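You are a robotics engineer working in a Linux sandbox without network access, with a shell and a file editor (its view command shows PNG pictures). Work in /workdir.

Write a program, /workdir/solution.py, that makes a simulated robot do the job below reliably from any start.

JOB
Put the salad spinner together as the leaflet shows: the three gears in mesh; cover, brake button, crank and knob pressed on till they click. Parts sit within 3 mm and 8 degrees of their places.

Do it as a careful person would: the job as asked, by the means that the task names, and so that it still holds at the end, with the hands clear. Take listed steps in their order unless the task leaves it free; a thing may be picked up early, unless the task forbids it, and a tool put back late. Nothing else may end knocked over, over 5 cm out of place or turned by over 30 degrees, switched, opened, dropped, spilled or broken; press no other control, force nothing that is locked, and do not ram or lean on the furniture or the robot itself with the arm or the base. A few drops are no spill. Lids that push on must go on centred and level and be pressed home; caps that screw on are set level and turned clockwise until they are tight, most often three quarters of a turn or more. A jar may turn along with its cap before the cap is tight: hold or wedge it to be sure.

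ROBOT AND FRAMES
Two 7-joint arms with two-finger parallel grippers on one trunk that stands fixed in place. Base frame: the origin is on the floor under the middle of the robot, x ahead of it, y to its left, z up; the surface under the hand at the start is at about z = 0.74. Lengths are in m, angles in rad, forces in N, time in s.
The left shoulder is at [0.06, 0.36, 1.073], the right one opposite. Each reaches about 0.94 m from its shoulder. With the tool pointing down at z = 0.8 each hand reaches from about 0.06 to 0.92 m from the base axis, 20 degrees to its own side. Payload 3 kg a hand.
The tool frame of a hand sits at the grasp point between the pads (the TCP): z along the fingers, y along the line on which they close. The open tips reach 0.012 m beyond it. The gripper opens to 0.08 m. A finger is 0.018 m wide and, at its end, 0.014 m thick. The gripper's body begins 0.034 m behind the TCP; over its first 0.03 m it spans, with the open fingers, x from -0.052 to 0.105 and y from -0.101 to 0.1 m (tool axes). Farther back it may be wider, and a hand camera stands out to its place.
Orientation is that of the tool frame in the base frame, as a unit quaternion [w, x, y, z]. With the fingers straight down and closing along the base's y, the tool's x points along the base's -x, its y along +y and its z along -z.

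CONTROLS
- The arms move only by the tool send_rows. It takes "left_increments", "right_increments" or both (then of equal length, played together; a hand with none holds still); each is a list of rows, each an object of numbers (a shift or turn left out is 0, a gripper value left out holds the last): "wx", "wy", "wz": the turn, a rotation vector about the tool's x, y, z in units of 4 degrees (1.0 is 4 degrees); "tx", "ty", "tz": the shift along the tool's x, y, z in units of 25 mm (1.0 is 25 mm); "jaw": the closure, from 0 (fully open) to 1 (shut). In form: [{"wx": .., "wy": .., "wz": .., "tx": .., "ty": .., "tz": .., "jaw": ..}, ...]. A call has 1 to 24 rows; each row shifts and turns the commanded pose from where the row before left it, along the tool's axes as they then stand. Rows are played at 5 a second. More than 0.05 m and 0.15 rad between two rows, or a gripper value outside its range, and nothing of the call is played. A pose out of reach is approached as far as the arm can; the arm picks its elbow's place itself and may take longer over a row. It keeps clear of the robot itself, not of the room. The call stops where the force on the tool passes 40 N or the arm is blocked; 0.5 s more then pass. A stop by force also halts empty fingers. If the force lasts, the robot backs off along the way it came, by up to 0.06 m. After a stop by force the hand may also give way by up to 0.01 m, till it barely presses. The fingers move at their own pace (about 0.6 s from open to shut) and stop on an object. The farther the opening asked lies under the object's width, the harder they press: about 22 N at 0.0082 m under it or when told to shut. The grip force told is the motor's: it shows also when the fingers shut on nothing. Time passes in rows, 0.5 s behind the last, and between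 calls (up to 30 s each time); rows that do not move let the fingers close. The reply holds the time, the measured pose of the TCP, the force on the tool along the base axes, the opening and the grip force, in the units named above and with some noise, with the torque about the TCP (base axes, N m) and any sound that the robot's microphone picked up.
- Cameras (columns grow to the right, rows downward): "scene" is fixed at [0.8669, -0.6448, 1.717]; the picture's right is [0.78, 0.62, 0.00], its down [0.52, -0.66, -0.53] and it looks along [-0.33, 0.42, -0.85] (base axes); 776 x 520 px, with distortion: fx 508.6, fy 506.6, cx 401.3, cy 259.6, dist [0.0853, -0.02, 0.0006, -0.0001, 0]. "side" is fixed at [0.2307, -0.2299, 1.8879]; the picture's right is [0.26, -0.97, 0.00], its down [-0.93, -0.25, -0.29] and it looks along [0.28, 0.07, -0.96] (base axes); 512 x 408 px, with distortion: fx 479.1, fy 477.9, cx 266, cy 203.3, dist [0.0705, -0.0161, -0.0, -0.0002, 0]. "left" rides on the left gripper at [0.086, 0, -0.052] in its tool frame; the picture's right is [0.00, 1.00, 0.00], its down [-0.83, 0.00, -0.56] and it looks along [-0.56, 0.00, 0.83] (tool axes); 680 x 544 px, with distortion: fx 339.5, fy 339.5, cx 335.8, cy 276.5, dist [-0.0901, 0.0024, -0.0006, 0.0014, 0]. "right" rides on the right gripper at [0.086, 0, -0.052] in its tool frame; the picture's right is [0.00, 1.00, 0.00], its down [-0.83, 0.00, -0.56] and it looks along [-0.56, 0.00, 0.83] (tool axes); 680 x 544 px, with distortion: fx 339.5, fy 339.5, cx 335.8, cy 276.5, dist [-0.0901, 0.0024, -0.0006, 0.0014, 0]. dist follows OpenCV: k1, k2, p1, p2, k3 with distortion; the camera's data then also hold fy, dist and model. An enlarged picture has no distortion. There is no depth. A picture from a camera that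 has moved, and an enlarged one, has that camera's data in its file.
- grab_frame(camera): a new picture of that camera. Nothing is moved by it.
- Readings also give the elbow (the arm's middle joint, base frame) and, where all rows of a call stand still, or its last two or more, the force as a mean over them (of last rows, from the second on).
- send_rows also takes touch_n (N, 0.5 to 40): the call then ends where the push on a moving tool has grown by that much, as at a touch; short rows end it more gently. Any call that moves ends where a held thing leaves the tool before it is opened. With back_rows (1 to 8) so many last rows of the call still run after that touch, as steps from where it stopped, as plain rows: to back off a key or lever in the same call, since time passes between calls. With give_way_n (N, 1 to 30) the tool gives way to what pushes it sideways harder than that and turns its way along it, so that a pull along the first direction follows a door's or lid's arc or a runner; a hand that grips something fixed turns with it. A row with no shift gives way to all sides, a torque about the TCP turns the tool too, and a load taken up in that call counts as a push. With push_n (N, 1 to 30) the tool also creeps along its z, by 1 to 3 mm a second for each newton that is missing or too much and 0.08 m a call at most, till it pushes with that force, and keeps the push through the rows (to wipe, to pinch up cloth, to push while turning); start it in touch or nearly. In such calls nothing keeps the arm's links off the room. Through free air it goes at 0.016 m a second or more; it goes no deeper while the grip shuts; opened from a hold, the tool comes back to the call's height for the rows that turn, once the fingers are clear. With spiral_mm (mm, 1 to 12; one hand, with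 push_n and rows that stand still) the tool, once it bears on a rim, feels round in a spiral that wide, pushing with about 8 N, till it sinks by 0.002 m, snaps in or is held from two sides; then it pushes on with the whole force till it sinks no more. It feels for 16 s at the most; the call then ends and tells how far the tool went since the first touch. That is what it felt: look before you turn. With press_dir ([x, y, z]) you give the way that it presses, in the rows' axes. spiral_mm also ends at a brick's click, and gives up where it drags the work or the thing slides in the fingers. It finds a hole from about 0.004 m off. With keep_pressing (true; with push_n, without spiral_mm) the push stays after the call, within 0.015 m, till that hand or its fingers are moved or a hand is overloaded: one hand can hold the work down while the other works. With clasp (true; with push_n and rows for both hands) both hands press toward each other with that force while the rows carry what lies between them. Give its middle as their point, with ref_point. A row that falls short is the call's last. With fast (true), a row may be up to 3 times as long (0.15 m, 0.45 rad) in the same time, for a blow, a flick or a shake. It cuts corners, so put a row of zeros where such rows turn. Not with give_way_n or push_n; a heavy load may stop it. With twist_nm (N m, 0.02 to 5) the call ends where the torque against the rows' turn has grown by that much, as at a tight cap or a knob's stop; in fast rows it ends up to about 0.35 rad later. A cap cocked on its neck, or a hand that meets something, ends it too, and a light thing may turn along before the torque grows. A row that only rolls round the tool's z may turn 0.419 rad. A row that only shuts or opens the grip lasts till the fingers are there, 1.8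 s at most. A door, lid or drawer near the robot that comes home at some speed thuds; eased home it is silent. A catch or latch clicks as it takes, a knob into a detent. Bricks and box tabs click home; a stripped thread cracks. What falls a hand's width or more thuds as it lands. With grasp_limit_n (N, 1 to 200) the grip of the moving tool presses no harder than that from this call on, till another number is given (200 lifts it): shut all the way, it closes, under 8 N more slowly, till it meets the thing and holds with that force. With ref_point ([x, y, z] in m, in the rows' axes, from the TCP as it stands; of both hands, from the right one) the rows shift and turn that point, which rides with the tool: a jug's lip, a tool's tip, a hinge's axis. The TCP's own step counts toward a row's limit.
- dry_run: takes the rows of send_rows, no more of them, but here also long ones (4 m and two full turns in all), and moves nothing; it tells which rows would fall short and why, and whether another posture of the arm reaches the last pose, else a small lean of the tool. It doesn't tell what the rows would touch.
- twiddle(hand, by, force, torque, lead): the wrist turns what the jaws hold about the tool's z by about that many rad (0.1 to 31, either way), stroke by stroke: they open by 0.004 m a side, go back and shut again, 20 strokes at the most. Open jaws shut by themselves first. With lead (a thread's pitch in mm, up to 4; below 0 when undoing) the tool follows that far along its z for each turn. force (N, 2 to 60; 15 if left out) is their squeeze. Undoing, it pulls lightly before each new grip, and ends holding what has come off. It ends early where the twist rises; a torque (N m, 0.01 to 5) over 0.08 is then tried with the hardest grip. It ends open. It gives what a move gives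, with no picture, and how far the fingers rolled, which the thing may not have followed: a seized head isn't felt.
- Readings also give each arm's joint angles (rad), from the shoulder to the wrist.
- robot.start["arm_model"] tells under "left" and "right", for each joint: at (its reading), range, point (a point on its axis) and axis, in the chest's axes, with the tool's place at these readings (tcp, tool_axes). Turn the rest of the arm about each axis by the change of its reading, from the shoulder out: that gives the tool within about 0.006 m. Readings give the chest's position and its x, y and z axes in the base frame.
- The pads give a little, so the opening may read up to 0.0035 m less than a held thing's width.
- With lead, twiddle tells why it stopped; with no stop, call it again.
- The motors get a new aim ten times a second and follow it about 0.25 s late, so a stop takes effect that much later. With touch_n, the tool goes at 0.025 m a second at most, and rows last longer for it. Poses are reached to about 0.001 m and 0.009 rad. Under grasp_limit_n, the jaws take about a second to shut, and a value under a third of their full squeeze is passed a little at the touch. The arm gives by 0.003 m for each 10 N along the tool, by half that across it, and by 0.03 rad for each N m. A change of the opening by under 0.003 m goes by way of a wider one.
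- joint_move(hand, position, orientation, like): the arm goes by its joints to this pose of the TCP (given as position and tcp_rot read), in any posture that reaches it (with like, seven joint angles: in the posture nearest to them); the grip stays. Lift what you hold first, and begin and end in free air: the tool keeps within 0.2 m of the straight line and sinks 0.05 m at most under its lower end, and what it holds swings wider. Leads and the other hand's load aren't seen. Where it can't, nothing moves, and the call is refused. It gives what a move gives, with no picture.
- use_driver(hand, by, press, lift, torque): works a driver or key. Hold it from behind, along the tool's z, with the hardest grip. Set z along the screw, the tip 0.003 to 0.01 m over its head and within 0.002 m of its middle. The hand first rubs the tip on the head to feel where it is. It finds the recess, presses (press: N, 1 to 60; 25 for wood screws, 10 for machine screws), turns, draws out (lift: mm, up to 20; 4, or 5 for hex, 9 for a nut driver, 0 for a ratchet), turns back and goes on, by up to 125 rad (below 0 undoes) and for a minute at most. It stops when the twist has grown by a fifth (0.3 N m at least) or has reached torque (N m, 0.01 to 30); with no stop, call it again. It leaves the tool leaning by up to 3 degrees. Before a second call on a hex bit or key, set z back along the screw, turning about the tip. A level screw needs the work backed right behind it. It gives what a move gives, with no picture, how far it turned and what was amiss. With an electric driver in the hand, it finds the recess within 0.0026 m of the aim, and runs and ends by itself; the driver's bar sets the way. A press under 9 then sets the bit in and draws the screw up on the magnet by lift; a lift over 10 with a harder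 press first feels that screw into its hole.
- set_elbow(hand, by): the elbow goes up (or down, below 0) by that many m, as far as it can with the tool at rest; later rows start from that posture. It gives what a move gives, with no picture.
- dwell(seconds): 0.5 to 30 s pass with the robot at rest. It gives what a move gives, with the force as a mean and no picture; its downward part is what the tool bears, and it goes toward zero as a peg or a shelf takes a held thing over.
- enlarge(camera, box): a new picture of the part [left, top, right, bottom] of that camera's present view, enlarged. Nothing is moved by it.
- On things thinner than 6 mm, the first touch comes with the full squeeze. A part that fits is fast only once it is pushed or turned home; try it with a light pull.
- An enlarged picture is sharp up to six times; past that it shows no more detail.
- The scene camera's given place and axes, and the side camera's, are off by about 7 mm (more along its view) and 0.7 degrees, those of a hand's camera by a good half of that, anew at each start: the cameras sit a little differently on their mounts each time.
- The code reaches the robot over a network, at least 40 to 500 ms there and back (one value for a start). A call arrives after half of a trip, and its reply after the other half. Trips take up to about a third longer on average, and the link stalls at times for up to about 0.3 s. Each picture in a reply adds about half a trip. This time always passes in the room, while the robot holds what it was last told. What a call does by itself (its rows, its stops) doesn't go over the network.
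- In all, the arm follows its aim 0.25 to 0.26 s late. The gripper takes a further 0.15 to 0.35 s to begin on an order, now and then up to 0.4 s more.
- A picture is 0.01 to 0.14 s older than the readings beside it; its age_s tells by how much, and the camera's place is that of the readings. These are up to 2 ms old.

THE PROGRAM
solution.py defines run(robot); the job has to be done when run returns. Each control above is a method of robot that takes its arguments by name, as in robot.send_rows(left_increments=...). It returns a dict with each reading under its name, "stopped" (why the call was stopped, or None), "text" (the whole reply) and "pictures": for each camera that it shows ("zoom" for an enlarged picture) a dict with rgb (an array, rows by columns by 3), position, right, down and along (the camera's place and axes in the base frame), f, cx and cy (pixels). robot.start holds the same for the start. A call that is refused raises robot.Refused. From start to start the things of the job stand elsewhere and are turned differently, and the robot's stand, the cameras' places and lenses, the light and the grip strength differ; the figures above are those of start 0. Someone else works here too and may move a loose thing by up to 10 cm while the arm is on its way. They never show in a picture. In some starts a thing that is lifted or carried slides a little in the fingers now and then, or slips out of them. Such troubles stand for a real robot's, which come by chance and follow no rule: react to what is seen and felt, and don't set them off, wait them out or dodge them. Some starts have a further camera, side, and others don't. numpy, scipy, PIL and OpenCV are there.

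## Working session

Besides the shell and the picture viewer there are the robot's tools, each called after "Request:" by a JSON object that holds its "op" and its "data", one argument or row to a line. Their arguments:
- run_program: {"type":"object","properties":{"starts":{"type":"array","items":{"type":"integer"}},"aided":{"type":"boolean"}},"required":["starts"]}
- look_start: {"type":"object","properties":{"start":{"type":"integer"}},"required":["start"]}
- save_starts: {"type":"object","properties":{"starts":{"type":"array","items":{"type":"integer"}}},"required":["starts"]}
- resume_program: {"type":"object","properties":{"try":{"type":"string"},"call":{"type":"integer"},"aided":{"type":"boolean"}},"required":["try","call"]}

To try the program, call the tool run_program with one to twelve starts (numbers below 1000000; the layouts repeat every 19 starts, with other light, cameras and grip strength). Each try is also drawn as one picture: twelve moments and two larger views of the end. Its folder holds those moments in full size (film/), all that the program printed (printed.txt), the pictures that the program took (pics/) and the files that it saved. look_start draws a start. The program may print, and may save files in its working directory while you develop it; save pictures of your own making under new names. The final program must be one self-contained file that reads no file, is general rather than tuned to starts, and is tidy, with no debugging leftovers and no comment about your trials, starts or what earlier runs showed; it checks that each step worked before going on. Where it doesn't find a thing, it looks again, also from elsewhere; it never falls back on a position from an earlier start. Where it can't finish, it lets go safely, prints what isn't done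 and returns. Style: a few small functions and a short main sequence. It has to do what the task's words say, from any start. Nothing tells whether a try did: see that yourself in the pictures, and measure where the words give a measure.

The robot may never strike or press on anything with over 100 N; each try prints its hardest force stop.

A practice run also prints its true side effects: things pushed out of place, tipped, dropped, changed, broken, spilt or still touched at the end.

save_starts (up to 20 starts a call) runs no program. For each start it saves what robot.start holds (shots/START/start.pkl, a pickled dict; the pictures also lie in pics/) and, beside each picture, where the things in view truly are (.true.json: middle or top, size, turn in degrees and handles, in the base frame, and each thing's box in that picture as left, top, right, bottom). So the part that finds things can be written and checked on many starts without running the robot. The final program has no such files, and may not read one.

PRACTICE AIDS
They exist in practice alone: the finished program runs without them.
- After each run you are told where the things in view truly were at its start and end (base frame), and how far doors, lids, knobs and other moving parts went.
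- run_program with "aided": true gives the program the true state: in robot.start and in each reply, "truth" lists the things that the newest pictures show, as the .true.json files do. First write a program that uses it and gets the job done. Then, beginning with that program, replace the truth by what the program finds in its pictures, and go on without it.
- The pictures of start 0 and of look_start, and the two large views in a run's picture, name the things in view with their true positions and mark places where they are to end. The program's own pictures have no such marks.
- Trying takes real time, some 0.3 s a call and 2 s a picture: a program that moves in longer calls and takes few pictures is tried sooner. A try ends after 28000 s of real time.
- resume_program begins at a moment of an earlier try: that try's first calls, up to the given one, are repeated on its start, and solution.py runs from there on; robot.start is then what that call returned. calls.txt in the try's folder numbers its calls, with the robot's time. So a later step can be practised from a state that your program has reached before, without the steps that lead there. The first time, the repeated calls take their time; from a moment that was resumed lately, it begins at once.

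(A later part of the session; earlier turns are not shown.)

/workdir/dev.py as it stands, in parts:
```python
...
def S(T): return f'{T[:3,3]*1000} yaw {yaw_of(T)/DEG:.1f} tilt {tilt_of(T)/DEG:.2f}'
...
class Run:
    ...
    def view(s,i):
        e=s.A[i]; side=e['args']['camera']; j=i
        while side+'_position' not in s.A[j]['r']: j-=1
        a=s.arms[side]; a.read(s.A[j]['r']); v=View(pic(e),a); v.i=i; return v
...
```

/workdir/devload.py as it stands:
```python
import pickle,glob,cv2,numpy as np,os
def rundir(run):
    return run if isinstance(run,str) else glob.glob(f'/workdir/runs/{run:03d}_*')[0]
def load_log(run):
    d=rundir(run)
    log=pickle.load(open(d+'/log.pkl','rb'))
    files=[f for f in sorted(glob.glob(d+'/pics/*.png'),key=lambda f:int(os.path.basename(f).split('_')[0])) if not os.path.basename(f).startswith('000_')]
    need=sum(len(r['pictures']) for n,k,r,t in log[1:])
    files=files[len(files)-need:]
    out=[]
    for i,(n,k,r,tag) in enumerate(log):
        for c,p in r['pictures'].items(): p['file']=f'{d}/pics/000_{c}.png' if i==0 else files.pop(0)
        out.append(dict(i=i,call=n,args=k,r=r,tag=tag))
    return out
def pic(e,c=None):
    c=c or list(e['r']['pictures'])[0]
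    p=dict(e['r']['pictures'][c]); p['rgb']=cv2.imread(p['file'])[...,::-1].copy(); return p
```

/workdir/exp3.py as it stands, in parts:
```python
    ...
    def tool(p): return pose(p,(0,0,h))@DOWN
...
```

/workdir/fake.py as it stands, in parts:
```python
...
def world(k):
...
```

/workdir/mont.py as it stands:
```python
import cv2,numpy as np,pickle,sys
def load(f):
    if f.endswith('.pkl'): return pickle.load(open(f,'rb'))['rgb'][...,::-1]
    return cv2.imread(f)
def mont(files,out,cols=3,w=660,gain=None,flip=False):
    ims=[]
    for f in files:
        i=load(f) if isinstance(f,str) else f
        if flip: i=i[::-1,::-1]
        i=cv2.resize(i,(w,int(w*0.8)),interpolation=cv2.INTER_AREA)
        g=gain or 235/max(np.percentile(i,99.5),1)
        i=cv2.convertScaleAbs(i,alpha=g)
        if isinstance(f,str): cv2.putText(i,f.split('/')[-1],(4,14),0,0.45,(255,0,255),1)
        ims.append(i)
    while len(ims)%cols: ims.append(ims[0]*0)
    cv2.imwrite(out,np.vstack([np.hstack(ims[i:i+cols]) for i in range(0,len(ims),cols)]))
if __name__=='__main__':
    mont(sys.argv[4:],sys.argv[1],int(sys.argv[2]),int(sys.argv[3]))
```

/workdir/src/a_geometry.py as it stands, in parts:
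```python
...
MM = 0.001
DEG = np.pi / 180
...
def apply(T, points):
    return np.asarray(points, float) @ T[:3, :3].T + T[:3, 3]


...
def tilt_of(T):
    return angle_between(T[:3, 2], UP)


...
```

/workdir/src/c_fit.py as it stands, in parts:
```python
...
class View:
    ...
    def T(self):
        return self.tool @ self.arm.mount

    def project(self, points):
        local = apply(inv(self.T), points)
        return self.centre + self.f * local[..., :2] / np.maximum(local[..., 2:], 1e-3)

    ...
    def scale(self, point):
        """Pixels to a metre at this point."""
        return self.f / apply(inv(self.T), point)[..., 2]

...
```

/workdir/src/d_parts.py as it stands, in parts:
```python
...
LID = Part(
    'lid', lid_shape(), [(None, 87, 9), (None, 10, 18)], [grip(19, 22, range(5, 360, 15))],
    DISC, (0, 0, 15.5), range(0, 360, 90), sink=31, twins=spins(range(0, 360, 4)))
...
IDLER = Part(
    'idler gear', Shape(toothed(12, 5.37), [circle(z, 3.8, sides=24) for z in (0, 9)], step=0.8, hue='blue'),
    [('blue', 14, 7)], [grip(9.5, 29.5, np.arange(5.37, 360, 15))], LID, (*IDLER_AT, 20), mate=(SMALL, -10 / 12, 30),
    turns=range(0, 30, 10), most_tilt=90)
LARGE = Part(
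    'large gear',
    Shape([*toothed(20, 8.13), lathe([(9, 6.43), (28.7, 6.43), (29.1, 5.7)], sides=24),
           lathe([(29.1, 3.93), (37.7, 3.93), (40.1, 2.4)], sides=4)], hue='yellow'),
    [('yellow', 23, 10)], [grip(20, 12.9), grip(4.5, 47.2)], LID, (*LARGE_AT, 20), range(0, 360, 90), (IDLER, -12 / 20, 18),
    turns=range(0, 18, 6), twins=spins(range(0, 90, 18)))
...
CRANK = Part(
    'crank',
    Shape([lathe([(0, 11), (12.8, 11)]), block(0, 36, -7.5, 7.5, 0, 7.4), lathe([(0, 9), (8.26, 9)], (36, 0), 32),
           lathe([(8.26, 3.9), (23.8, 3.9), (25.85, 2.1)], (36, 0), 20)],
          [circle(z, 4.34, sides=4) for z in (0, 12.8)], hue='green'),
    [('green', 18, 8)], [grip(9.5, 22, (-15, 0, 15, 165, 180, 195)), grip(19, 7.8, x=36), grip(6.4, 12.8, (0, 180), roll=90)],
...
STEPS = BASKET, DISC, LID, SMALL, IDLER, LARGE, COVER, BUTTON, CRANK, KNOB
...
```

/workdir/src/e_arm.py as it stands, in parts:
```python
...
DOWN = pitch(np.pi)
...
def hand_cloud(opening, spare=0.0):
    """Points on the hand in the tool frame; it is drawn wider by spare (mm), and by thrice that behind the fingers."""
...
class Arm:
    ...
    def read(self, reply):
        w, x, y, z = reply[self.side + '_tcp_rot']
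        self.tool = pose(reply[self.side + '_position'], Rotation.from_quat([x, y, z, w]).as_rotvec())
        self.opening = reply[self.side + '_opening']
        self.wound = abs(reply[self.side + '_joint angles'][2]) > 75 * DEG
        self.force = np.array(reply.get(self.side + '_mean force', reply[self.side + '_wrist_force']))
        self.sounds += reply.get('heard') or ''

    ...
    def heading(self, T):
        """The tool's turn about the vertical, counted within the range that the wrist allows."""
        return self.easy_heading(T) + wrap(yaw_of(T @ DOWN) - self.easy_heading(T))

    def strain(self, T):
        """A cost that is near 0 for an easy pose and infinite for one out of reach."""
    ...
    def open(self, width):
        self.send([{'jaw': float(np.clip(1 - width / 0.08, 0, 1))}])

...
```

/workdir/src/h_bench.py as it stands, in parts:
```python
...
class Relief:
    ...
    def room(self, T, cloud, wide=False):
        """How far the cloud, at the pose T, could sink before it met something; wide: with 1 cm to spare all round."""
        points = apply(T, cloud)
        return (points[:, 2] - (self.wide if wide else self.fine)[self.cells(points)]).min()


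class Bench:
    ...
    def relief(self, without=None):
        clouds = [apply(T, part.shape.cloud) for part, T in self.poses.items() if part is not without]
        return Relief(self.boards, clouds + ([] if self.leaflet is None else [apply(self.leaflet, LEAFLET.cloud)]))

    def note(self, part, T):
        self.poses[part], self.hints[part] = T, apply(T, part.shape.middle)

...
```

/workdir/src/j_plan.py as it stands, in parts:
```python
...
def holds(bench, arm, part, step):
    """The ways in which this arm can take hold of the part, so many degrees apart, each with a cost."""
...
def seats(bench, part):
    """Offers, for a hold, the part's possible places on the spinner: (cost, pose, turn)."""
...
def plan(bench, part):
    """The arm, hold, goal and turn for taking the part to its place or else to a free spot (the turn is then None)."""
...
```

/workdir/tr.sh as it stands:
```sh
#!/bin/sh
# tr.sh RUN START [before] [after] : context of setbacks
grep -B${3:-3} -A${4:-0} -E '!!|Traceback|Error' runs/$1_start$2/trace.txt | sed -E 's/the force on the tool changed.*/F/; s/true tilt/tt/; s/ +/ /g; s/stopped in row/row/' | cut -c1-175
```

Request:
{"op": "run_program", "data": {
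  "starts": [4,5,7,13,14,15,16,17,28,29,19,20],
  "aided": true
}}

```text
start 4: the program ran to its end; ended at 801 s after 463 calls; force stops 0; side effects: none; picture: runs/012_start4/film.png
truly, at the start (base frame, m): spinner bowl middle [0.639, -0.095, 0.784], turned -90.0 degrees; spinner basket middle [0.694, 0.37, 0.783], turned -165.0 degrees; drive disc middle [0.684, 0.091, 0.775], turned -90.0 degrees; spinner lid middle [0.676, -0.293, 0.768], turned -90.0 degrees; small gear middle [0.45, 0.096, 0.744], turned 48.0 degrees; idler gear middle [0.475, 0.035, 0.745], turned -171.0 degrees; large gear middle [0.514, 0.386, 0.76], turned -34.0 degrees; gear cover middle [0.703, -0.576, 0.767], turned -115.0 degrees; brake button middle [0.486, -0.488, 0.751], turned 95.0 degrees; spinner crank middle [0.467, -0.243, 0.753], turned 8.0 degrees; spinner knob middle [0.557, -0.337, 0.766], turned 55.0 degrees; prep board middle [0.634, 0.181, 0.746], turned -90.0 degrees; prep board middle [0.634, -0.371, 0.746], turned -90.0 degrees
truly, at the end (base frame, m): spinner bowl middle [0.64, -0.094, 0.784], turned -88.0 degrees; spinner basket middle [0.64, -0.095, 0.782], turned -151.0 degrees; drive disc middle [0.64, -0.095, 0.829], turned -90.0 degrees; spinner lid middle [0.64, -0.095, 0.838], turned -88.0 degrees; small gear middle [0.64, -0.095, 0.847], turned 90.0 degrees; idler gear middle [0.66, -0.11, 0.847], turned 127.0 degrees; large gear middle [0.642, -0.14, 0.863], turned -3.0 degrees; gear cover middle [0.641, -0.123, 0.851], turned -88.0 degrees; brake button middle [0.638, -0.041, 0.843], turned 160.0 degrees; spinner crank middle [0.643, -0.122, 0.884], turned 88.0 degrees; spinner knob middle [0.644, -0.102, 0.892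], turned 58.0 degrees
The salad spinner is put together.

start 5: the program ran to its end; ended at 870 s after 474 calls; force stops 0; side effects: none; picture: runs/012_start5/film.png
truly, at the start (base frame, m): spinner bowl middle [0.618, -0.102, 0.784], turned 6.0 degrees; spinner basket middle [0.7, 0.288, 0.786], turned 66.0 degrees; drive disc middle [0.634, 0.091, 0.775], turned -90.0 degrees; spinner lid middle [0.615, -0.311, 0.768], turned -91.0 degrees; small gear middle [0.425, 0.224, 0.744], turned -15.0 degrees; idler gear middle [0.488, 0.069, 0.757], turned 66.0 degrees; large gear middle [0.396, 0.035, 0.76], turned 135.0 degrees; gear cover middle [0.478, -0.572, 0.768], turned 117.0 degrees; brake button middle [0.741, -0.441, 0.751], turned 7.0 degrees; spinner crank middle [0.399, -0.401, 0.753], turned 97.0 degrees; spinner knob middle [0.491, -0.26, 0.766], turned 120.0 degrees; prep board middle [0.584, 0.181, 0.746], turned -90.0 degrees; prep board middle [0.573, -0.388, 0.746], turned -91.0 degrees; spinner leaflet middle [0.848, -0.179, 0.873], turned -96.0 degrees
truly, at the end (base frame, m): spinner bowl middle [0.618, -0.102, 0.784], turned 6.0 degrees; spinner basket middle [0.618, -0.102, 0.782], turned 67.0 degrees; drive disc middle [0.618, -0.102, 0.829], turned -61.0 degrees; spinner lid middle [0.618, -0.101, 0.838], turned -60.0 degrees; small gear middle [0.618, -0.102, 0.847], turned -61.0 degrees; idler gear middle [0.642, -0.106, 0.847], turned 62.0 degrees; large gear middle [0.641, -0.14, 0.863], turned 118.0 degrees; gear cover middle [0.632, -0.126, 0.851], turned -60.0 degrees; brake button middle [0.591, -0.055, 0.843], turned 36.0 degrees; spinner crank middle [0.632, -0.124, 0.884], turned 118.0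 degrees; spinner knob middle [0.624, -0.107, 0.892], turned 116.0 degrees
The salad spinner is put together.

start 7: the program ran to its end; ended at 817 s after 433 calls; force stops 0; side effects: none; picture: runs/012_start7/film.png
truly, at the start (base frame, m): spinner bowl middle [0.595, -0.037, 0.784], turned -84.0 degrees; spinner basket middle [0.622, 0.355, 0.786], turned 158.0 degrees; drive disc middle [0.638, 0.155, 0.775], turned -90.0 degrees; spinner lid middle [0.618, -0.243, 0.768], turned -90.0 degrees; small gear middle [0.398, 0.277, 0.744], turned -169.0 degrees; idler gear middle [0.413, 0.173, 0.745], turned 43.0 degrees; large gear middle [0.447, -0.052, 0.76], turned 23.0 degrees; gear cover middle [0.547, -0.516, 0.766], turned -177.0 degrees; brake button middle [0.395, -0.234, 0.751], turned 142.0 degrees; spinner crank middle [0.453, -0.356, 0.765], turned -60.0 degrees; spinner knob middle [0.594, -0.412, 0.766], turned -28.0 degrees; prep board middle [0.588, 0.245, 0.746], turned -90.0 degrees; prep board middle [0.576, -0.321, 0.746], turned -90.0 degrees
truly, at the end (base frame, m): spinner bowl middle [0.596, -0.04, 0.784], turned -87.0 degrees; spinner basket middle [0.596, -0.041, 0.782], turned 149.0 degrees; drive disc middle [0.596, -0.041, 0.829], turned -91.0 degrees; spinner lid middle [0.596, -0.041, 0.838], turned -91.0 degrees; small gear middle [0.596, -0.041, 0.847], turned -96.0 degrees; idler gear middle [0.615, -0.057, 0.847], turned 7.0 degrees; large gear middle [0.595, -0.086, 0.863], turned -5.0 degrees; gear cover middle [0.595, -0.069, 0.851], turned -91.0 degrees; brake button middle [0.597, 0.013, 0.843], turned 140.0 degrees; spinner crank middle [0.596, -0.068, 0.884], turned 86.0 degrees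; spinner knob middle [0.598, -0.048, 0.892], turned -24.0 degrees
The salad spinner is put together.

start 13: the program ran to its end; ended at 745 s after 432 calls; force stops 0; side effects: none; picture: runs/012_start13/film.png
truly, at the start (base frame, m): spinner bowl middle [0.677, -0.005, 0.784], turned -96.0 degrees; spinner basket middle [0.824, 0.376, 0.786], turned -11.0 degrees; drive disc middle [0.654, 0.2, 0.775], turned -178.0 degrees; spinner lid middle [0.719, -0.235, 0.768], turned 103.0 degrees; small gear middle [0.501, 0.328, 0.744], turned 156.0 degrees; idler gear middle [0.691, 0.441, 0.757], turned -71.0 degrees; large gear middle [0.572, 0.428, 0.772], turned 123.0 degrees; gear cover middle [0.583, -0.5, 0.766], turned -43.0 degrees; brake button middle [0.529, 0.11, 0.751], turned 70.0 degrees; spinner crank middle [0.502, 0.053, 0.753], turned 77.0 degrees; spinner knob middle [0.802, -0.378, 0.766], turned -17.0 degrees; prep board middle [0.674, -0.287, 0.746], turned -91.0 degrees; prep board middle [0.7, 0.277, 0.746], turned -88.0 degrees
truly, at the end (base frame, m): spinner bowl middle [0.675, -0.008, 0.784], turned -95.0 degrees; spinner basket middle [0.675, -0.008, 0.782], turned -27.0 degrees; drive disc middle [0.675, -0.008, 0.829], turned -146.0 degrees; spinner lid middle [0.676, -0.008, 0.838], turned -61.0 degrees; small gear middle [0.675, -0.008, 0.847], turned 122.0 degrees; idler gear middle [0.7, -0.013, 0.847], turned -62.0 degrees; large gear middle [0.698, -0.047, 0.863], turned 120.0 degrees; gear cover middle [0.689, -0.032, 0.851], turned -60.0 degrees; brake button middle [0.649, 0.039, 0.843], turned 65.0 degrees; spinner crank middle [0.689, -0.031, 0.884], turned 120.0 degrees; spinner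 knob middle [0.679, -0.015, 0.892], turned -8.0 degrees
The salad spinner is put together.

start 14: the program ran to its end; ended at 753 s after 452 calls; force stops 0; side effects: none; picture: runs/012_start14/film.png
truly, at the start (base frame, m): spinner bowl middle [0.526, -0.143, 0.784], turned -89.0 degrees; spinner basket middle [0.618, 0.289, 0.786], turned 177.0 degrees; drive disc middle [0.584, 0.041, 0.775], turned -90.0 degrees; spinner lid middle [0.531, -0.344, 0.768], turned -172.0 degrees; small gear middle [0.348, -0.002, 0.744], turned 171.0 degrees; idler gear middle [0.408, -0.015, 0.757], turned -50.0 degrees; large gear middle [0.364, 0.174, 0.76], turned -89.0 degrees; gear cover middle [0.686, -0.516, 0.768], turned -18.0 degrees; brake button middle [0.676, -0.175, 0.751], turned 156.0 degrees; spinner crank middle [0.376, -0.322, 0.759], turned 172.0 degrees; spinner knob middle [0.386, -0.564, 0.754], turned -108.0 degrees; prep board middle [0.534, 0.131, 0.746], turned -90.0 degrees; spinner leaflet middle [0.814, -0.065, 0.873], turned -94.0 degrees; prep board middle [0.534, -0.421, 0.746], turned -90.0 degrees
truly, at the end (base frame, m): spinner bowl middle [0.526, -0.143, 0.784], turned -89.0 degrees; spinner basket middle [0.526, -0.144, 0.782], turned 180.0 degrees; drive disc middle [0.526, -0.143, 0.829], turned -120.0 degrees; spinner lid middle [0.526, -0.144, 0.838], turned -121.0 degrees; small gear middle [0.526, -0.143, 0.847], turned -117.0 degrees; idler gear middle [0.535, -0.167, 0.847], turned -61.0 degrees; large gear middle [0.503, -0.182, 0.863], turned -122.0 degrees; gear cover middle [0.512, -0.168, 0.851], turned -121.0 degrees; brake button middle [0.554, -0.097, 0.843], turned -178.0 degrees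; spinner crank middle [0.513, -0.167, 0.884], turned 58.0 degrees; spinner knob middle [0.523, -0.15, 0.892], turned -106.0 degrees; prep board middle [0.534, -0.421, 0.746], turned -90.0 degrees
large gear: it is no longer where it was seen
The salad spinner is put together.

start 15: the program ran to its end; ended at 838 s after 485 calls; force stops 0; side effects: none; picture: runs/012_start15/film.png
truly, at the start (base frame, m): spinner bowl middle [0.583, -0.148, 0.784], turned -87.0 degrees; spinner basket middle [0.655, 0.275, 0.786], turned 17.0 degrees; drive disc middle [0.634, 0.041, 0.775], turned -90.0 degrees; spinner lid middle [0.626, -0.343, 0.768], turned -90.0 degrees; small gear middle [0.404, 0.136, 0.744], turned 74.0 degrees; idler gear middle [0.48, 0.242, 0.757], turned 51.0 degrees; large gear middle [0.41, -0.135, 0.76], turned -97.0 degrees; gear cover middle [0.496, -0.621, 0.767], turned -94.0 degrees; brake button middle [0.427, -0.457, 0.751], turned -31.0 degrees; spinner crank middle [0.441, -0.295, 0.761], turned -172.0 degrees; spinner knob middle [0.511, -0.474, 0.766], turned 12.0 degrees; prep board middle [0.584, -0.421, 0.746], turned -90.0 degrees; prep board middle [0.584, 0.131, 0.746], turned -90.0 degrees
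truly, at the end (base frame, m): spinner bowl middle [0.583, -0.147, 0.784], turned -87.0 degrees; spinner basket middle [0.582, -0.147, 0.782], turned 28.0 degrees; drive disc middle [0.583, -0.147, 0.829], turned -92.0 degrees; spinner lid middle [0.583, -0.147, 0.838], turned -92.0 degrees; small gear middle [0.583, -0.147, 0.847], turned 86.0 degrees; idler gear middle [0.601, -0.163, 0.847], turned 60.0 degrees; large gear middle [0.581, -0.192, 0.863], turned -92.0 degrees; gear cover middle [0.582, -0.175, 0.851], turned -92.0 degrees; brake button middle [0.584, -0.093, 0.843], turned 29.0 degrees; spinner crank middle [0.582, -0.174, 0.884], turned 88.0 degrees; spinner knob middle [0.583, -0.154, 0.892], turned 17.0 degrees; prep board middle [0.584, -0.421, 0.746], turned -90.0 degrees
lid: it slipped out of the fingers
The salad spinner is put together.

start 16: the program ran to its end; ended at 813 s after 460 calls; force stops 0; side effects: none; picture: runs/012_start16/film.png
truly, at the start (base frame, m): spinner bowl middle [0.687, 0.058, 0.784], turned -90.0 degrees; spinner basket middle [0.553, 0.237, 0.786], turned 179.0 degrees; drive disc middle [0.726, 0.254, 0.775], turned -87.0 degrees; spinner lid middle [0.727, -0.148, 0.768], turned -94.0 degrees; small gear middle [0.677, 0.45, 0.756], turned 165.0 degrees; idler gear middle [0.659, 0.395, 0.757], turned 17.0 degrees; large gear middle [0.552, 0.026, 0.76], turned -54.0 degrees; gear cover middle [0.554, -0.175, 0.771], turned 63.0 degrees; brake button middle [0.506, -0.369, 0.751], turned 176.0 degrees; spinner crank middle [0.832, -0.351, 0.753], turned 134.0 degrees; spinner knob middle [0.642, -0.384, 0.766], turned 127.0 degrees; prep board middle [0.672, 0.341, 0.746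], turned -87.0 degrees; prep board middle [0.68, -0.223, 0.746], turned -94.0 degrees
truly, at the end (base frame, m): spinner bowl middle [0.687, 0.058, 0.784], turned -90.0 degrees; spinner basket middle [0.688, 0.058, 0.782], turned 175.0 degrees; drive disc middle [0.687, 0.058, 0.829], turned -64.0 degrees; spinner lid middle [0.687, 0.058, 0.838], turned -57.0 degrees; small gear middle [0.687, 0.058, 0.847], turned 120.0 degrees; idler gear middle [0.712, 0.055, 0.847], turned 9.0 degrees; large gear middle [0.711, 0.02, 0.863], turned -60.0 degrees; gear cover middle [0.702, 0.034, 0.851], turned -57.0 degrees; brake button middle [0.658, 0.103, 0.843], turned -119.0 degrees; spinner crank middle [0.702, 0.036, 0.884], turned 120.0 degrees; spinner knob middle [0.692, 0.052, 0.892], turned 123.0 degrees
The salad spinner is put together.

start 17: the program ran to its end; ended at 987 s after 526 calls; force stops 0; side effects: none; picture: runs/012_start17/film.png
truly, at the start (base frame, m): spinner bowl middle [0.631, 0.099, 0.784], turned -92.0 degrees; spinner basket middle [0.742, 0.534, 0.786], turned -58.0 degrees; drive disc middle [0.684, 0.291, 0.775], turned -90.0 degrees; spinner lid middle [0.676, -0.093, 0.768], turned -90.0 degrees; small gear middle [0.462, 0.326, 0.744], turned -160.0 degrees; idler gear middle [0.54, 0.291, 0.757], turned -158.0 degrees; large gear middle [0.452, 0.199, 0.76], turned -112.0 degrees; gear cover middle [0.658, -0.273, 0.771], turned 22.0 degrees; brake button middle [0.462, -0.055, 0.751], turned 30.0 degrees; spinner crank middle [0.788, -0.298, 0.759], turned -39.0 degrees; spinner knob middle [0.568, -0.368, 0.754], turned 87.0 degrees; prep board middle [0.634, -0.171, 0.746], turned -90.0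 degrees; prep board middle [0.634, 0.381, 0.746], turned -90.0 degrees
truly, at the end (base frame, m): spinner bowl middle [0.632, 0.101, 0.784], turned -94.0 degrees; spinner basket middle [0.632, 0.101, 0.782], turned -80.0 degrees; drive disc middle [0.632, 0.101, 0.829], turned -88.0 degrees; spinner lid middle [0.632, 0.1, 0.838], turned -65.0 degrees; small gear middle [0.632, 0.101, 0.847], turned 92.0 degrees; idler gear middle [0.655, 0.094, 0.846], turned 23.0 degrees; large gear middle [0.651, 0.06, 0.863], turned -145.0 degrees; gear cover middle [0.644, 0.075, 0.851], turned -64.0 degrees; brake button middle [0.609, 0.149, 0.843], turned 23.0 degrees; spinner crank middle [0.64, 0.074, 0.884], turned 125.0 degrees; spinner knob middle [0.629, 0.09, 0.892], turned 100.0 degrees
idler gear: it slipped out of the fingers
cover: it is no longer where it was seen
The salad spinner is put together.

start 28: the program ran to its end; ended at 1043 s after 585 calls; force stops 0; side effects: none; picture: runs/012_start28/film.png
truly, at the start (base frame, m): spinner bowl middle [0.72, -0.15, 0.784], turned 2.0 degrees; spinner basket middle [0.828, 0.236, 0.784], turned -151.0 degrees; drive disc middle [0.763, 0.049, 0.775], turned 90.0 degrees; spinner lid middle [0.726, -0.343, 0.768], turned -90.0 degrees; small gear middle [0.671, 0.267, 0.756], turned 176.0 degrees; idler gear middle [0.511, 0.136, 0.745], turned -60.0 degrees; large gear middle [0.527, 0.004, 0.766], turned -89.0 degrees; gear cover middle [0.768, -0.615, 0.767], turned -78.0 degrees; brake button middle [0.633, -0.623, 0.751], turned -26.0 degrees; spinner crank middle [0.515, -0.336, 0.753], turned 161.0 degrees; spinner knob middle [0.506, -0.253, 0.754], turned 125.0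 degrees; prep board middle [0.684, -0.421, 0.746], turned -90.0 degrees; prep board middle [0.684, 0.131, 0.746], turned -90.0 degrees
truly, at the end (base frame, m): spinner bowl middle [0.72, -0.151, 0.784], turned 2.0 degrees; spinner basket middle [0.719, -0.151, 0.782], turned 152.0 degrees; drive disc middle [0.72, -0.151, 0.829], turned 148.0 degrees; spinner lid middle [0.72, -0.151, 0.838], turned -121.0 degrees; small gear middle [0.72, -0.15, 0.847], turned -122.0 degrees; idler gear middle [0.729, -0.174, 0.847], turned -28.0 degrees; large gear middle [0.697, -0.19, 0.863], turned -125.0 degrees; gear cover middle [0.706, -0.175, 0.851], turned -121.0 degrees; brake button middle [0.748, -0.104, 0.843], turned -31.0 degrees; spinner crank middle [0.708, -0.175, 0.884], turned 56.0 degrees; spinner knob middle [0.719, -0.159, 0.892], turned 120.0 degrees
basket: it has shifted in the fingers
basket: it is no longer where it was seen
cover: it slipped out of the fingers
The salad spinner is put together.

start 29: the program ran to its end; ended at 952 s after 500 calls; force stops 0; side effects: none; picture: runs/012_start29/film.png
truly, at the start (base frame, m): spinner bowl middle [0.641, 0.002, 0.784], turned -93.0 degrees; spinner basket middle [0.722, 0.464, 0.784], turned -90.0 degrees; drive disc middle [0.623, 0.189, 0.775], turned 88.0 degrees; spinner lid middle [0.679, -0.254, 0.768], turned -89.0 degrees; small gear middle [0.497, 0.123, 0.752], turned -70.0 degrees; idler gear middle [0.447, 0.242, 0.745], turned 144.0 degrees; large gear middle [0.478, 0.378, 0.766], turned -170.0 degrees; gear cover middle [0.678, -0.473, 0.766], turned -10.0 degrees; brake button middle [0.459, -0.046, 0.751], turned 92.0 degrees; spinner crank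 middle [0.514, -0.471, 0.753], turned 86.0 degrees; spinner knob middle [0.468, -0.37, 0.752], turned -89.0 degrees; prep board middle [0.634, 0.281, 0.746], turned -90.0 degrees; prep board middle [0.634, -0.271, 0.746], turned -90.0 degrees
truly, at the end (base frame, m): spinner bowl middle [0.642, 0.002, 0.784], turned -93.0 degrees; spinner basket middle [0.642, 0.002, 0.782], turned -86.0 degrees; drive disc middle [0.642, 0.002, 0.829], turned 94.0 degrees; spinner lid middle [0.642, 0.002, 0.838], turned -86.0 degrees; small gear middle [0.641, 0.003, 0.847], turned 94.0 degrees; idler gear middle [0.663, -0.012, 0.847], turned 155.0 degrees; large gear middle [0.646, -0.043, 0.863], turned -177.0 degrees; gear cover middle [0.644, -0.026, 0.851], turned -85.0 degrees; brake button middle [0.638, 0.056, 0.843], turned 94.0 degrees; spinner crank middle [0.645, -0.025, 0.884], turned 93.0 degrees; spinner knob middle [0.644, -0.005, 0.892], turned 56.0 degrees
disc: it slipped out of the fingers
The salad spinner is put together.

start 19: the program ran to its end; ended at 825 s after 447 calls; force stops 0; side effects: none; picture: runs/012_start19/film.png
truly, at the start (base frame, m): spinner bowl middle [0.596, -0.099, 0.784], turned -89.0 degrees; spinner basket middle [0.656, 0.299, 0.786], turned -14.0 degrees; drive disc middle [0.667, 0.09, 0.775], turned -180.0 degrees; spinner lid middle [0.632, -0.307, 0.768], turned -176.0 degrees; small gear middle [0.418, 0.33, 0.744], turned -113.0 degrees; idler gear middle [0.452, 0.071, 0.754], turned -156.0 degrees; large gear middle [0.519, 0.118, 0.772], turned 176.0 degrees; gear cover middle [0.666, -0.553, 0.769], turned -113.0 degrees; brake button middle [0.541, -0.526, 0.763], turned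 44.0 degrees; spinner crank middle [0.441, -0.102, 0.753], turned -64.0 degrees; spinner knob middle [0.557, -0.448, 0.766], turned 38.0 degrees; prep board middle [0.59, 0.179, 0.746], turned -91.0 degrees; prep board middle [0.587, -0.37, 0.746], turned -91.0 degrees; spinner leaflet middle [0.873, -0.023, 0.873], turned -93.0 degrees
truly, at the end (base frame, m): spinner bowl middle [0.598, -0.099, 0.784], turned -91.0 degrees; spinner basket middle [0.598, -0.099, 0.782], turned -28.0 degrees; drive disc middle [0.598, -0.099, 0.829], turned 149.0 degrees; spinner lid middle [0.598, -0.098, 0.838], turned -123.0 degrees; small gear middle [0.598, -0.099, 0.847], turned -122.0 degrees; idler gear middle [0.605, -0.122, 0.847], turned -91.0 degrees; large gear middle [0.573, -0.136, 0.863], turned 146.0 degrees; gear cover middle [0.583, -0.122, 0.851], turned -123.0 degrees; brake button middle [0.628, -0.053, 0.843], turned 43.0 degrees; spinner crank middle [0.584, -0.121, 0.884], turned 56.0 degrees; spinner knob middle [0.594, -0.105, 0.892], turned 34.0 degrees
The salad spinner is put together.

start 20: the program ran to its end; ended at 1054 s after 536 calls; force stops 0; side effects: none; picture: runs/012_start20/film.png
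truly, at the start (base frame, m): spinner bowl middle [0.589, 0.005, 0.784], turned -90.0 degrees; spinner basket middle [0.641, 0.426, 0.786], turned 77.0 degrees; drive disc middle [0.634, 0.191, 0.775], turned -90.0 degrees; spinner lid middle [0.626, -0.193, 0.768], turned -90.0 degrees; small gear middle [0.427, 0.372, 0.744], turned -28.0 degrees; idler gear middle [0.453, 0.454, 0.752], turned 22.0 degrees; large gear middle [0.437, 0.075, 0.76], turned 38.0 degrees; gear cover middle [0.714, -0.405, 0.769], turned -55.0 degrees; brake button middle [0.458, -0.309, 0.763], turned -102.0 degrees; spinner crank middle [0.404, -0.112, 0.753], turned -74.0 degrees; spinner knob middle [0.411, -0.237, 0.752], turned -99.0 degrees; prep board middle [0.584, 0.281, 0.746], turned -90.0 degrees; prep board middle [0.584, -0.271, 0.746], turned -90.0 degrees
truly, at the end (base frame, m): spinner bowl middle [0.59, 0.005, 0.784], turned -91.0 degrees; spinner basket middle [0.591, 0.006, 0.782], turned 87.0 degrees; drive disc middle [0.591, 0.005, 0.829], turned -91.0 degrees; spinner lid middle [0.591, 0.005, 0.838], turned -90.0 degrees; small gear middle [0.591, 0.005, 0.847], turned -94.0 degrees; idler gear middle [0.61, -0.011, 0.847], turned 33.0 degrees; large gear middle [0.591, -0.04, 0.863], turned -5.0 degrees; gear cover middle [0.591, -0.023, 0.851], turned -90.0 degrees; brake button middle [0.592, 0.059, 0.843], turned -26.0 degrees; spinner crank middle [0.593, -0.022, 0.884], turned 85.0 degrees; spinner knob middle [0.594, -0.002, 0.892], turned -101.0 degrees
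brake button: it is no longer where it was seen
The salad spinner is put together.
```

```bash
cd /workdir; cp solution.py v/sol_run12.py; for d in runs/012_*; do echo -n "${d#runs/012_} "; grep VERDICT $d/trace.txt | sed -E 's/.*VERDICT//; s/snap/s/g'; done; echo; grep -h -E 'stopped in|dry:|HEARD [^s]|press False|press_on' runs/012_*/trace.txt | sed -E 's/^ *[0-9]+ #[0-9]+ +//; s/stopped in row [0-9]+ \((left|right) hand\)://; s/the force on the tool changed.*/F/' | cut -c1-120 | sort | uniq -c | sort -rn | head -30
```

```text
start13  bas 0.0/0 dis 0.3/0 lid 1.2/0 sma 1.0/0 idl 0.6/0 lar 1.3/3 cov 0.8/0 bra 0.9/0 cra 1.7/3 kno 1.4/3 sounds ['', 'ssss']
start14  bas 1.0/0 dis 1.1/0 lid 1.2/0 sma 1.0/0 idl 0.9/0 lar 1.7/3 cov 0.4/0 bra 0.7/0 cra 1.5/3 kno 1.5/3 sounds ['', 'ssss']
start15  bas 1.0/0 dis 1.1/0 lid 0.7/0 sma 0.0/0 idl 0.7/0 lar 1.1/3 cov 0.1/0 bra 0.9/0 cra 1.5/3 kno 1.6/3 sounds ['', 'ssss']
start16  bas 1.0/0 dis 1.1/0 lid 0.7/0 sma 0.0/0 idl 0.4/0 lar 1.3/3 cov 0.6/0 bra 0.5/0 cra 1.7/3 kno 1.4/3 sounds ['s', 'sss']
start17  bas 0.0/0 dis 0.3/0 lid 1.2/0 sma 1.0/0 idl 1.4/180 lar 1.8/3 cov 0.4/0 bra 0.2/0 cra 1.6/3 kno 1.3/3 sounds ['s', 'sss']
start19  bas 0.0/0 dis 0.3/0 lid 1.2/0 sma 1.0/0 idl 0.5/0 lar 0.7/3 cov 0.6/0 bra 0.7/0 cra 2.0/3 kno 1.4/3 sounds ['', 'ssss']
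start20  bas 1.4/0 dis 1.1/0 lid 1.2/0 sma 0.0/0 idl 0.2/0 lar 1.1/3 cov 0.0/0 bra 1.0/0 cra 1.5/3 kno 1.7/3 sounds ['s', 'sss']
start28  bas 1.0/0 dis 1.1/0 lid 0.7/0 sma 1.0/1 idl 0.9/0 lar 0.9/3 cov 0.4/0 bra 0.7/0 cra 2.0/3 kno 1.3/3 sounds ['', 'ssss']
start29  bas 0.0/0 dis 0.3/0 lid 0.7/0 sma 1.4/1 idl 1.0/0 lar 1.3/3 cov 0.1/0 bra 0.3/0 cra 1.4/3 kno 1.6/3 sounds ['s', 'sss']
start4  bas 1.0/0 dis 0.3/0 lid 1.2/0 sma 0.0/0 idl 0.4/0 lar 1.1/3 cov 0.1/0 bra 0.1/0 cra 1.5/3 kno 1.6/3 sounds ['', 'ssss']
start5  bas 0.0/0 dis 0.3/0 lid 1.2/0 sma 1.0/0 idl 1.0/0 lar 1.0/3 cov 0.8/0 bra 0.8/0 cra 1.7/3 kno 1.5/3 sounds ['', 'ssss']
start7  bas 1.0/0 dis 0.3/0 lid 1.2/0 sma 0.0/0 idl 0.2/0 lar 1.1/3 cov 0.5/0 bra 0.1/0 cra 1.4/3 kno 1.7/3 sounds ['', 'ssss']

      8 press False
      3 stopped in set_down knob :  F
      3 stopped in pick small gear :  F
      3 stopped in pick crank :  F
      2 stopped in pick idler gear :  F
      1 stopped in set_down large gear :  F
      1 stopped in set_down basket :  F
      1 stopped in pick knob :  F
      1 stopped in pick disc :  F
      1 stopped in pick cover :  F
      1 stopped in insert lid :  the held thing left the tool; the commanded pose is now the measured one
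      1 stopped in insert idler gear :  the held thing left the tool; the commanded pose is now the measured one
      1 stopped in insert disc :  the held thing left the tool; the commanded pose is now the measured one
      1 stopped in insert cover :  the held thing left the tool; the commanded pose is now the measured one
      1 push touch off [1.  1.  0.1] F [-0.2, -0.1, -0.6] open 0.0238  the force on the t
      1 push touch off [0.8 0.3 0.8] F [-1.1, 1.0, 0.7] open 0.012  the force on the to
      1 push touch off [0.7 0.  0.1] F [-0.2, 0.7, 1.0] open 0.0286  the force on the t
      1 push touch off [0.6 1.1 7.7] F [0.0, 0.5, 0.4] open 0.0246  the force on the t
      1 push touch off [0.6 0.5 1.4] F [0.0, 0.5, -0.5] open 0.0122  the force on the to
      1 push touch off [0.6 0.4 0.1] F [-0.9, -0.6, 0.6] open 0.0216  the force on the to
      1 push touch off [0.6 0.2 1.5] F [-0.5, -1.7, 0.6] open 0.0249  the force on the to
      1 push touch off [0.6 0.2 0.2] F [-0.8, 1.2, -0.3] open 0.0209  the force on the t
      1 push touch off [0.6 0.  0.5] F [-0.2, -0.3, 0.1] open 0.0286  the force on the t
      1 push touch off [0.5 0.9 1.6] F [0.8, -0.9, -0.1] open 0.0213  the force on the to
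      1 push touch off [0.5 0.3 1.2] F [0.2, -0.8, 0.1] open 0.0247  the force on the to
      1 push touch off [0.4 0.5 0.2] F [0.2, -0.8, -0.7] open 0.0208  the force on the t
      1 push touch off [0.4 0.2 0.5] F [0.1, 0.7, 0.0] open 0.0213  the force on the to
      1 push touch off [0.3 0.8 0.5] F [-1.0, 0.8, 1.1] open 0.0125  the force on the t
      1 push touch off [0.3 0.6 0.9] F [1.0, -0.3, -0.4] open 0.0238  the force on the t
      1 push touch off [0.3 0.1 0.8] F [-1.0, 0.8, -0.5] open 0.0206  the force on the t
```

```bash
cd /workdir && sed -n '/===== basket/,/===== disc/p' runs/012_start28/trace.txt | cut -c1-200 | head -30; ./tr.sh 012 17 2 0
```

```text
  270 #120  ===== basket
  275 #122  choose left 37 tool tilt 5 lean 15 head -15 -> [ 719.7 -149.9  748.7] yaw 0.2 tilt 0.0 head -41 turn 0 [-0.7  0.6 57.4] 0s
  285 #128    fit basket 1 moved [-0.3 -0.9  0.1] yaw 0.4 tilt 11.6 q 0.46 | err [-0.9 -0.2 -0. ] true tilt 12 yaw -151
  296 #136  picked basket opening 20.8 off [-1.7  0.   0.8]
  305 #142  choose left 1 tool tilt 15 lean 15 head -41 -> [ 540.1 -129.6  740.1] yaw -18.6 tilt 0.2 head -60 turn None [-2.1  1.8 57.7] 0s
  320 #147     stopped in set_down basket : stopped in row 19 (left hand): the force on the tool changed by as much as was asked; the commanded pose now l
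  323 #149  !! transfer basket it has shifted in the fingers
  338 #157    fit bowl 2 moved [ 0.1  0.3 -0. ] yaw 0.2 tilt 0.2 q 0.53 | err [-0.   0.4  0.6] true tilt 0 yaw 2
  346 #163  search basket r [ 541.5 -130.7  740.3] yaw 46.5 tilt 0.1 q 0.69 1s | err [-0.4  0.3  0.2] true tilt 0 yaw 164
  346 #164  choose right 84 tool tilt 0 lean 0 head 45 -> [ 719.8 -149.6  748.7] yaw 60.3 tilt 0.0 head 59 turn 60 [ 0.   0.  57.5] 0s
  353 #168    fit basket 1 moved [-10.   -4.1  -2.2] yaw -0.1 tilt 4.5 q 0.09 | err [-2.2 26.7 -2. ] true tilt 0 yaw 164
  357 #170  !! transfer basket it is no longer where it was seen
  365 #177    fit bowl 2 moved [ 0.2 -0.2 -0.1] yaw -0.1 tilt 0.1 q 0.52 | err [0.1 0.2 0.5] true tilt 0 yaw 2
  389 #191  survey done
  400 #197  search basket r [ 535.2 -160.3  740.4] yaw 41.9 tilt 0.1 q 0.66 1s | err [-0.7 -0.3  0.3] true tilt 0 yaw 164
  400 #198  choose right 92 tool tilt 0 lean 0 head 47 -> [ 720.  -149.8  748.6] yaw 30.2 tilt 0.0 head 35 turn 30 [ 0.   0.  57.5] 0s
  408 #202    fit basket 1 moved [ 0.3 -0.1 -0. ] yaw 1.0 tilt 0.1 q 0.66 | err [-0.4 -0.3  0.3] true tilt 0 yaw 164
  420 #210  picked basket opening 21.3 off [-0.3 -0.  -0.4]
  427 #214    in hand moved [-0.5  0.1  0.3] [0.  0.1 0.4] q 0.47 | err [0.5 0.9 0.5] true tilt 0 yaw 152
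  434 #219    pre off [ 0.2 -0.2 15.7] [-0.1  0.2  0.3]
  438 #220     push touch off [-0.5 -0.2 -0.7] F [0.4, 0.6, 0.1] open 0.0213 stopped in row 17 (right hand): the force on the t
  441 #221     push 3 off [-0.4 -0.2 -0.7] F [-0.12, 0.04, 2.25] open 0.0213 
  441 #221    press True
  452 #230    fit basket 2 moved [-0.5 -0.2  0.7] yaw 0.5 tilt 0.1 q 0.68 | err [ 0.1 -0.2  0.5] true tilt 0 yaw 152
  452 #230  in place basket True [-0.9 -0.5 -0. ] rel yaw 30.2
  452 #230  ===== disc
 496 #261 picked idler gear opening 28.3 off [-0.5 -0. -0.4]
 500 #262 stopped in insert idler gear : row 13 (left hand): the held thing left the tool; the commanded pose is now the measured one
 504 #264 !! transfer idler gear it slipped out of the fingers
--
 662 #353 choose right 128 tool tilt 0 lean 0 head 64 -> [645.2 73.9 830.9] yaw -61.3 tilt 0.0 head -19 turn 0 [-12.1 0. 40. ] 0s
 669 #357 fit cover 1 moved [-3.6 0.8 -0. ] yaw -0.9 tilt 0.5 q 0.03 | err [ 76.5 -10.8 0.1] tt 0 yaw 20
 673 #359 !! transfer cover it is no longer where it was seen
```

```bash
cd /workdir && for d in runs/012_*; do awk -v d=${d#runs/012_} '/=====/{p=$4} /press False/{print d,p,"press False"} /stopped in pick/{print d,$6,$7,$10,$11,$12,$13}' $d/trace.txt; done | tr '\n' ';'; echo; cat > t17.py <<'E'
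__name__='x'
exec(open('fake.py').read())
rb,b=world(18)
print(S(b.leaflet),S(b.poses[CRANK]))
for p in STEPS[:8]:
    arm,h,g,turn=plan(b,p); b.note(p,g); b.stack.append(p)
print(S(b.poses[LID]),S(b.poses[LARGE]))
rel=b.relief(without=CRANK); T=b.poses[CRANK]; off=seats(b,CRANK)
for arm in b.arms:
    for c,h in holds(b,arm,CRANK,15):
        for pr,G,turn in off(h):
            if pr<2.1: print(arm.side,'%.1f %.1f'%(c,pr),round(tilt_of(h.tool@DOWN)/DEG),'head %.0f %.0f'%(arm.heading(T@h.tool)/DEG,arm.heading(G@h.tool)/DEG),'z %.1f'%(h.tool[2,3]*1000),'strain %.1f'%arm.strain(G@h.tool),'room %.1f'%(1000*rel.room(G@h.tool,hand_cloud(h.width+3*MM))))
E
python3 t17.py
```

```text
start13 crank : row 5 (right hand):;start15 disc press False;start16 disc press False;start16 idler press False;start17 disc press False;start17 idler gear in row 6 (left;start19 small gear in row 5 (left;start19 crank : row 6 (right hand):;start20 disc press False;start20 knob : row 5 (right hand):;start28 disc : row 5 (right hand):;start28 disc press False;start28 small gear in row 4 (left;start29 small gear in row 4 (left;start4 disc press False;start4 cover : row 5 (right hand):;start4 crank : row 5 (right hand):;start5 disc press False;start7 idler gear in row 4 (right;
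[704.14 -94.82 740.  ] yaw -3.0 tilt 0.00 [ 545.17 -570.25  740.  ] yaw 162.0 tilt 0.00
[535.  -91.  821.5] yaw -94.0 tilt 0.00 [ 531.79 -136.89  841.5 ] yaw 86.0 tilt 0.00
```

```bash
cd /workdir && grep -E 'search idler' runs/012_start17/trace.txt | cut -c1-170; cat > t22.py <<'E'
exec(open('dev.py').read())
d='/workdir/runs/012_start17'; R=Run(d); F=pickle.load(open(d+'/fits.pkl','rb')); out=[]
for k,n,T,vs,r,o,P in F:
    if k=='search' and n=='idler gear':
        for c,s,m in vs:
            R.arms[s].mount=m; v=R.view(c); u=v.project(apply(r[0],IDLER.shape.middle)); h=int(v.scale(r[0][:3,3])*.02)
            im=cv2.getRectSubPix(v.rgb[...,::-1].copy(),(2*h,2*h),tuple(map(float,u))); out.append(cv2.resize(np.uint8(255*(im/im.max())**.6),(440,440),interpolation=cv2.INTER_CUBIC))
cv2.imwrite('v/a.png',np.hstack(out)); print(len(out))
E
python3 t22.py
```

```text
  169 #78   search idler gear l [540.2 290.8 751.9] yaw 21.8 tilt 0.6 q 0.65 1s | err [ 0.2 -0.3 -0.6] true tilt 0 yaw -158
  550 #291  search idler gear l [855.3 251.4 752. ] yaw 2.7 tilt 57.2 q 0.63 4s | err [-0.5 -0.1  0.4] true tilt 123 yaw -25
4
```

View /workdir/v/a.png

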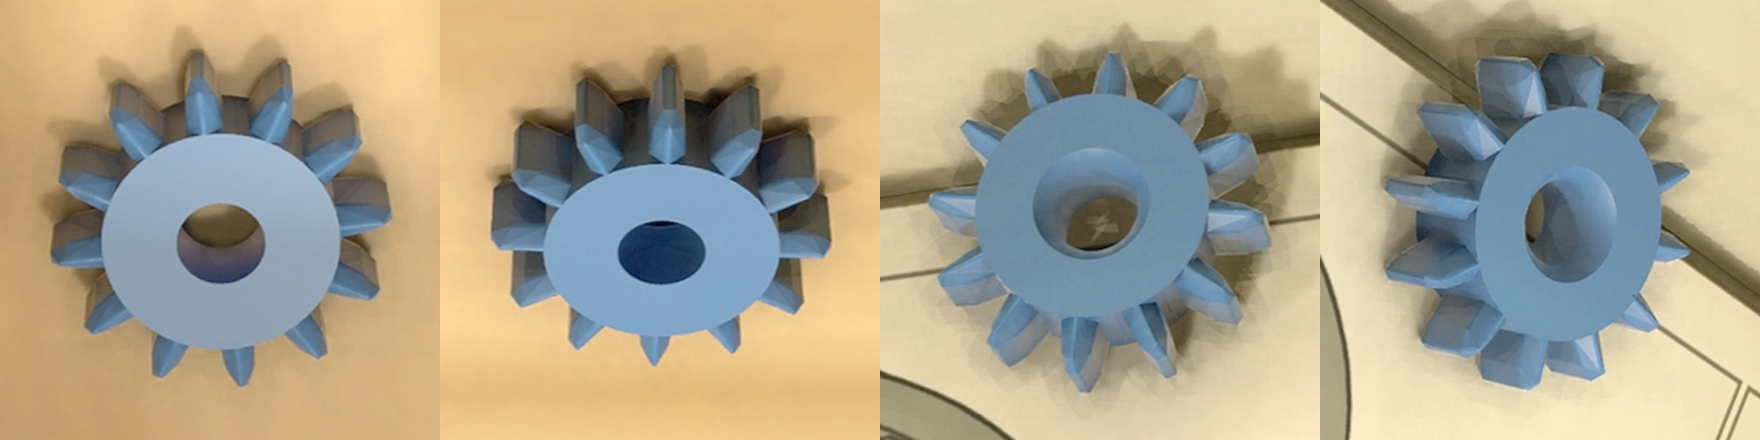

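```bash
cd /workdir && cat > t17.py <<'E'
__name__='x'
exec(open('fake.py').read())
rb,b=world(18)
for p in STEPS[:8]:
    arm,h,g,turn=plan(b,p); b.note(p,g); b.stack.append(p)
print([c.round(3).tolist() for c in b.boards])
for it in range(2):
  rel=b.relief(without=CRANK); T=b.poses[CRANK]; off=seats(b,CRANK); print(S(T))
  for arm in b.arms:
    for c,h in holds(b,arm,CRANK,15):
        for pr,G,turn in off(h):
            print(arm.side,'%.1f %.1f'%(c,pr),round(tilt_of(h.tool@DOWN)/DEG),'head %.0f %.0f'%(arm.heading(T@h.tool)/DEG,arm.heading(G@h.tool)/DEG),'z %.1f'%(h.tool[2,3]*1000),'strain %.1f'%arm.strain(G@h.tool),'room %.1f'%(1000*rel.room(G@h.tool,hand_cloud(h.width+3*MM))))
  arm,h,g,turn=plan(b,CRANK); print(turn,S(g),h.tool[:3,3]); b.note(CRANK,g)
E
python3 t17.py | cut -c1-220 | head -50
```

```text
[[[0.403, -0.203], [0.403, -0.539], [0.665, -0.539], [0.665, -0.203]], [[0.4, 0.356], [0.394, 0.02], [0.656, 0.016], [0.662, 0.352]]]
[ 545.17 -570.25  740.  ] yaw 162.0 tilt 0.00
right 5.8 3.7 30 head -33 -109 z 17.7 strain inf room 15.5
None [ 480.84 -266.52  752.  ] yaw 165.0 tilt 0.00 [0.04 0.   0.02]
[ 480.84 -266.52  752.  ] yaw 165.0 tilt 0.00
left 4.5 3.7 30 head -180 -259 z 15.1 strain inf room 12.9
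right 4.6 3.7 30 head -30 -109 z 15.1 strain inf room 12.9
None [ 480.84 -266.52  752.  ] yaw 165.0 tilt 0.00 [0.04 0.   0.02]
```

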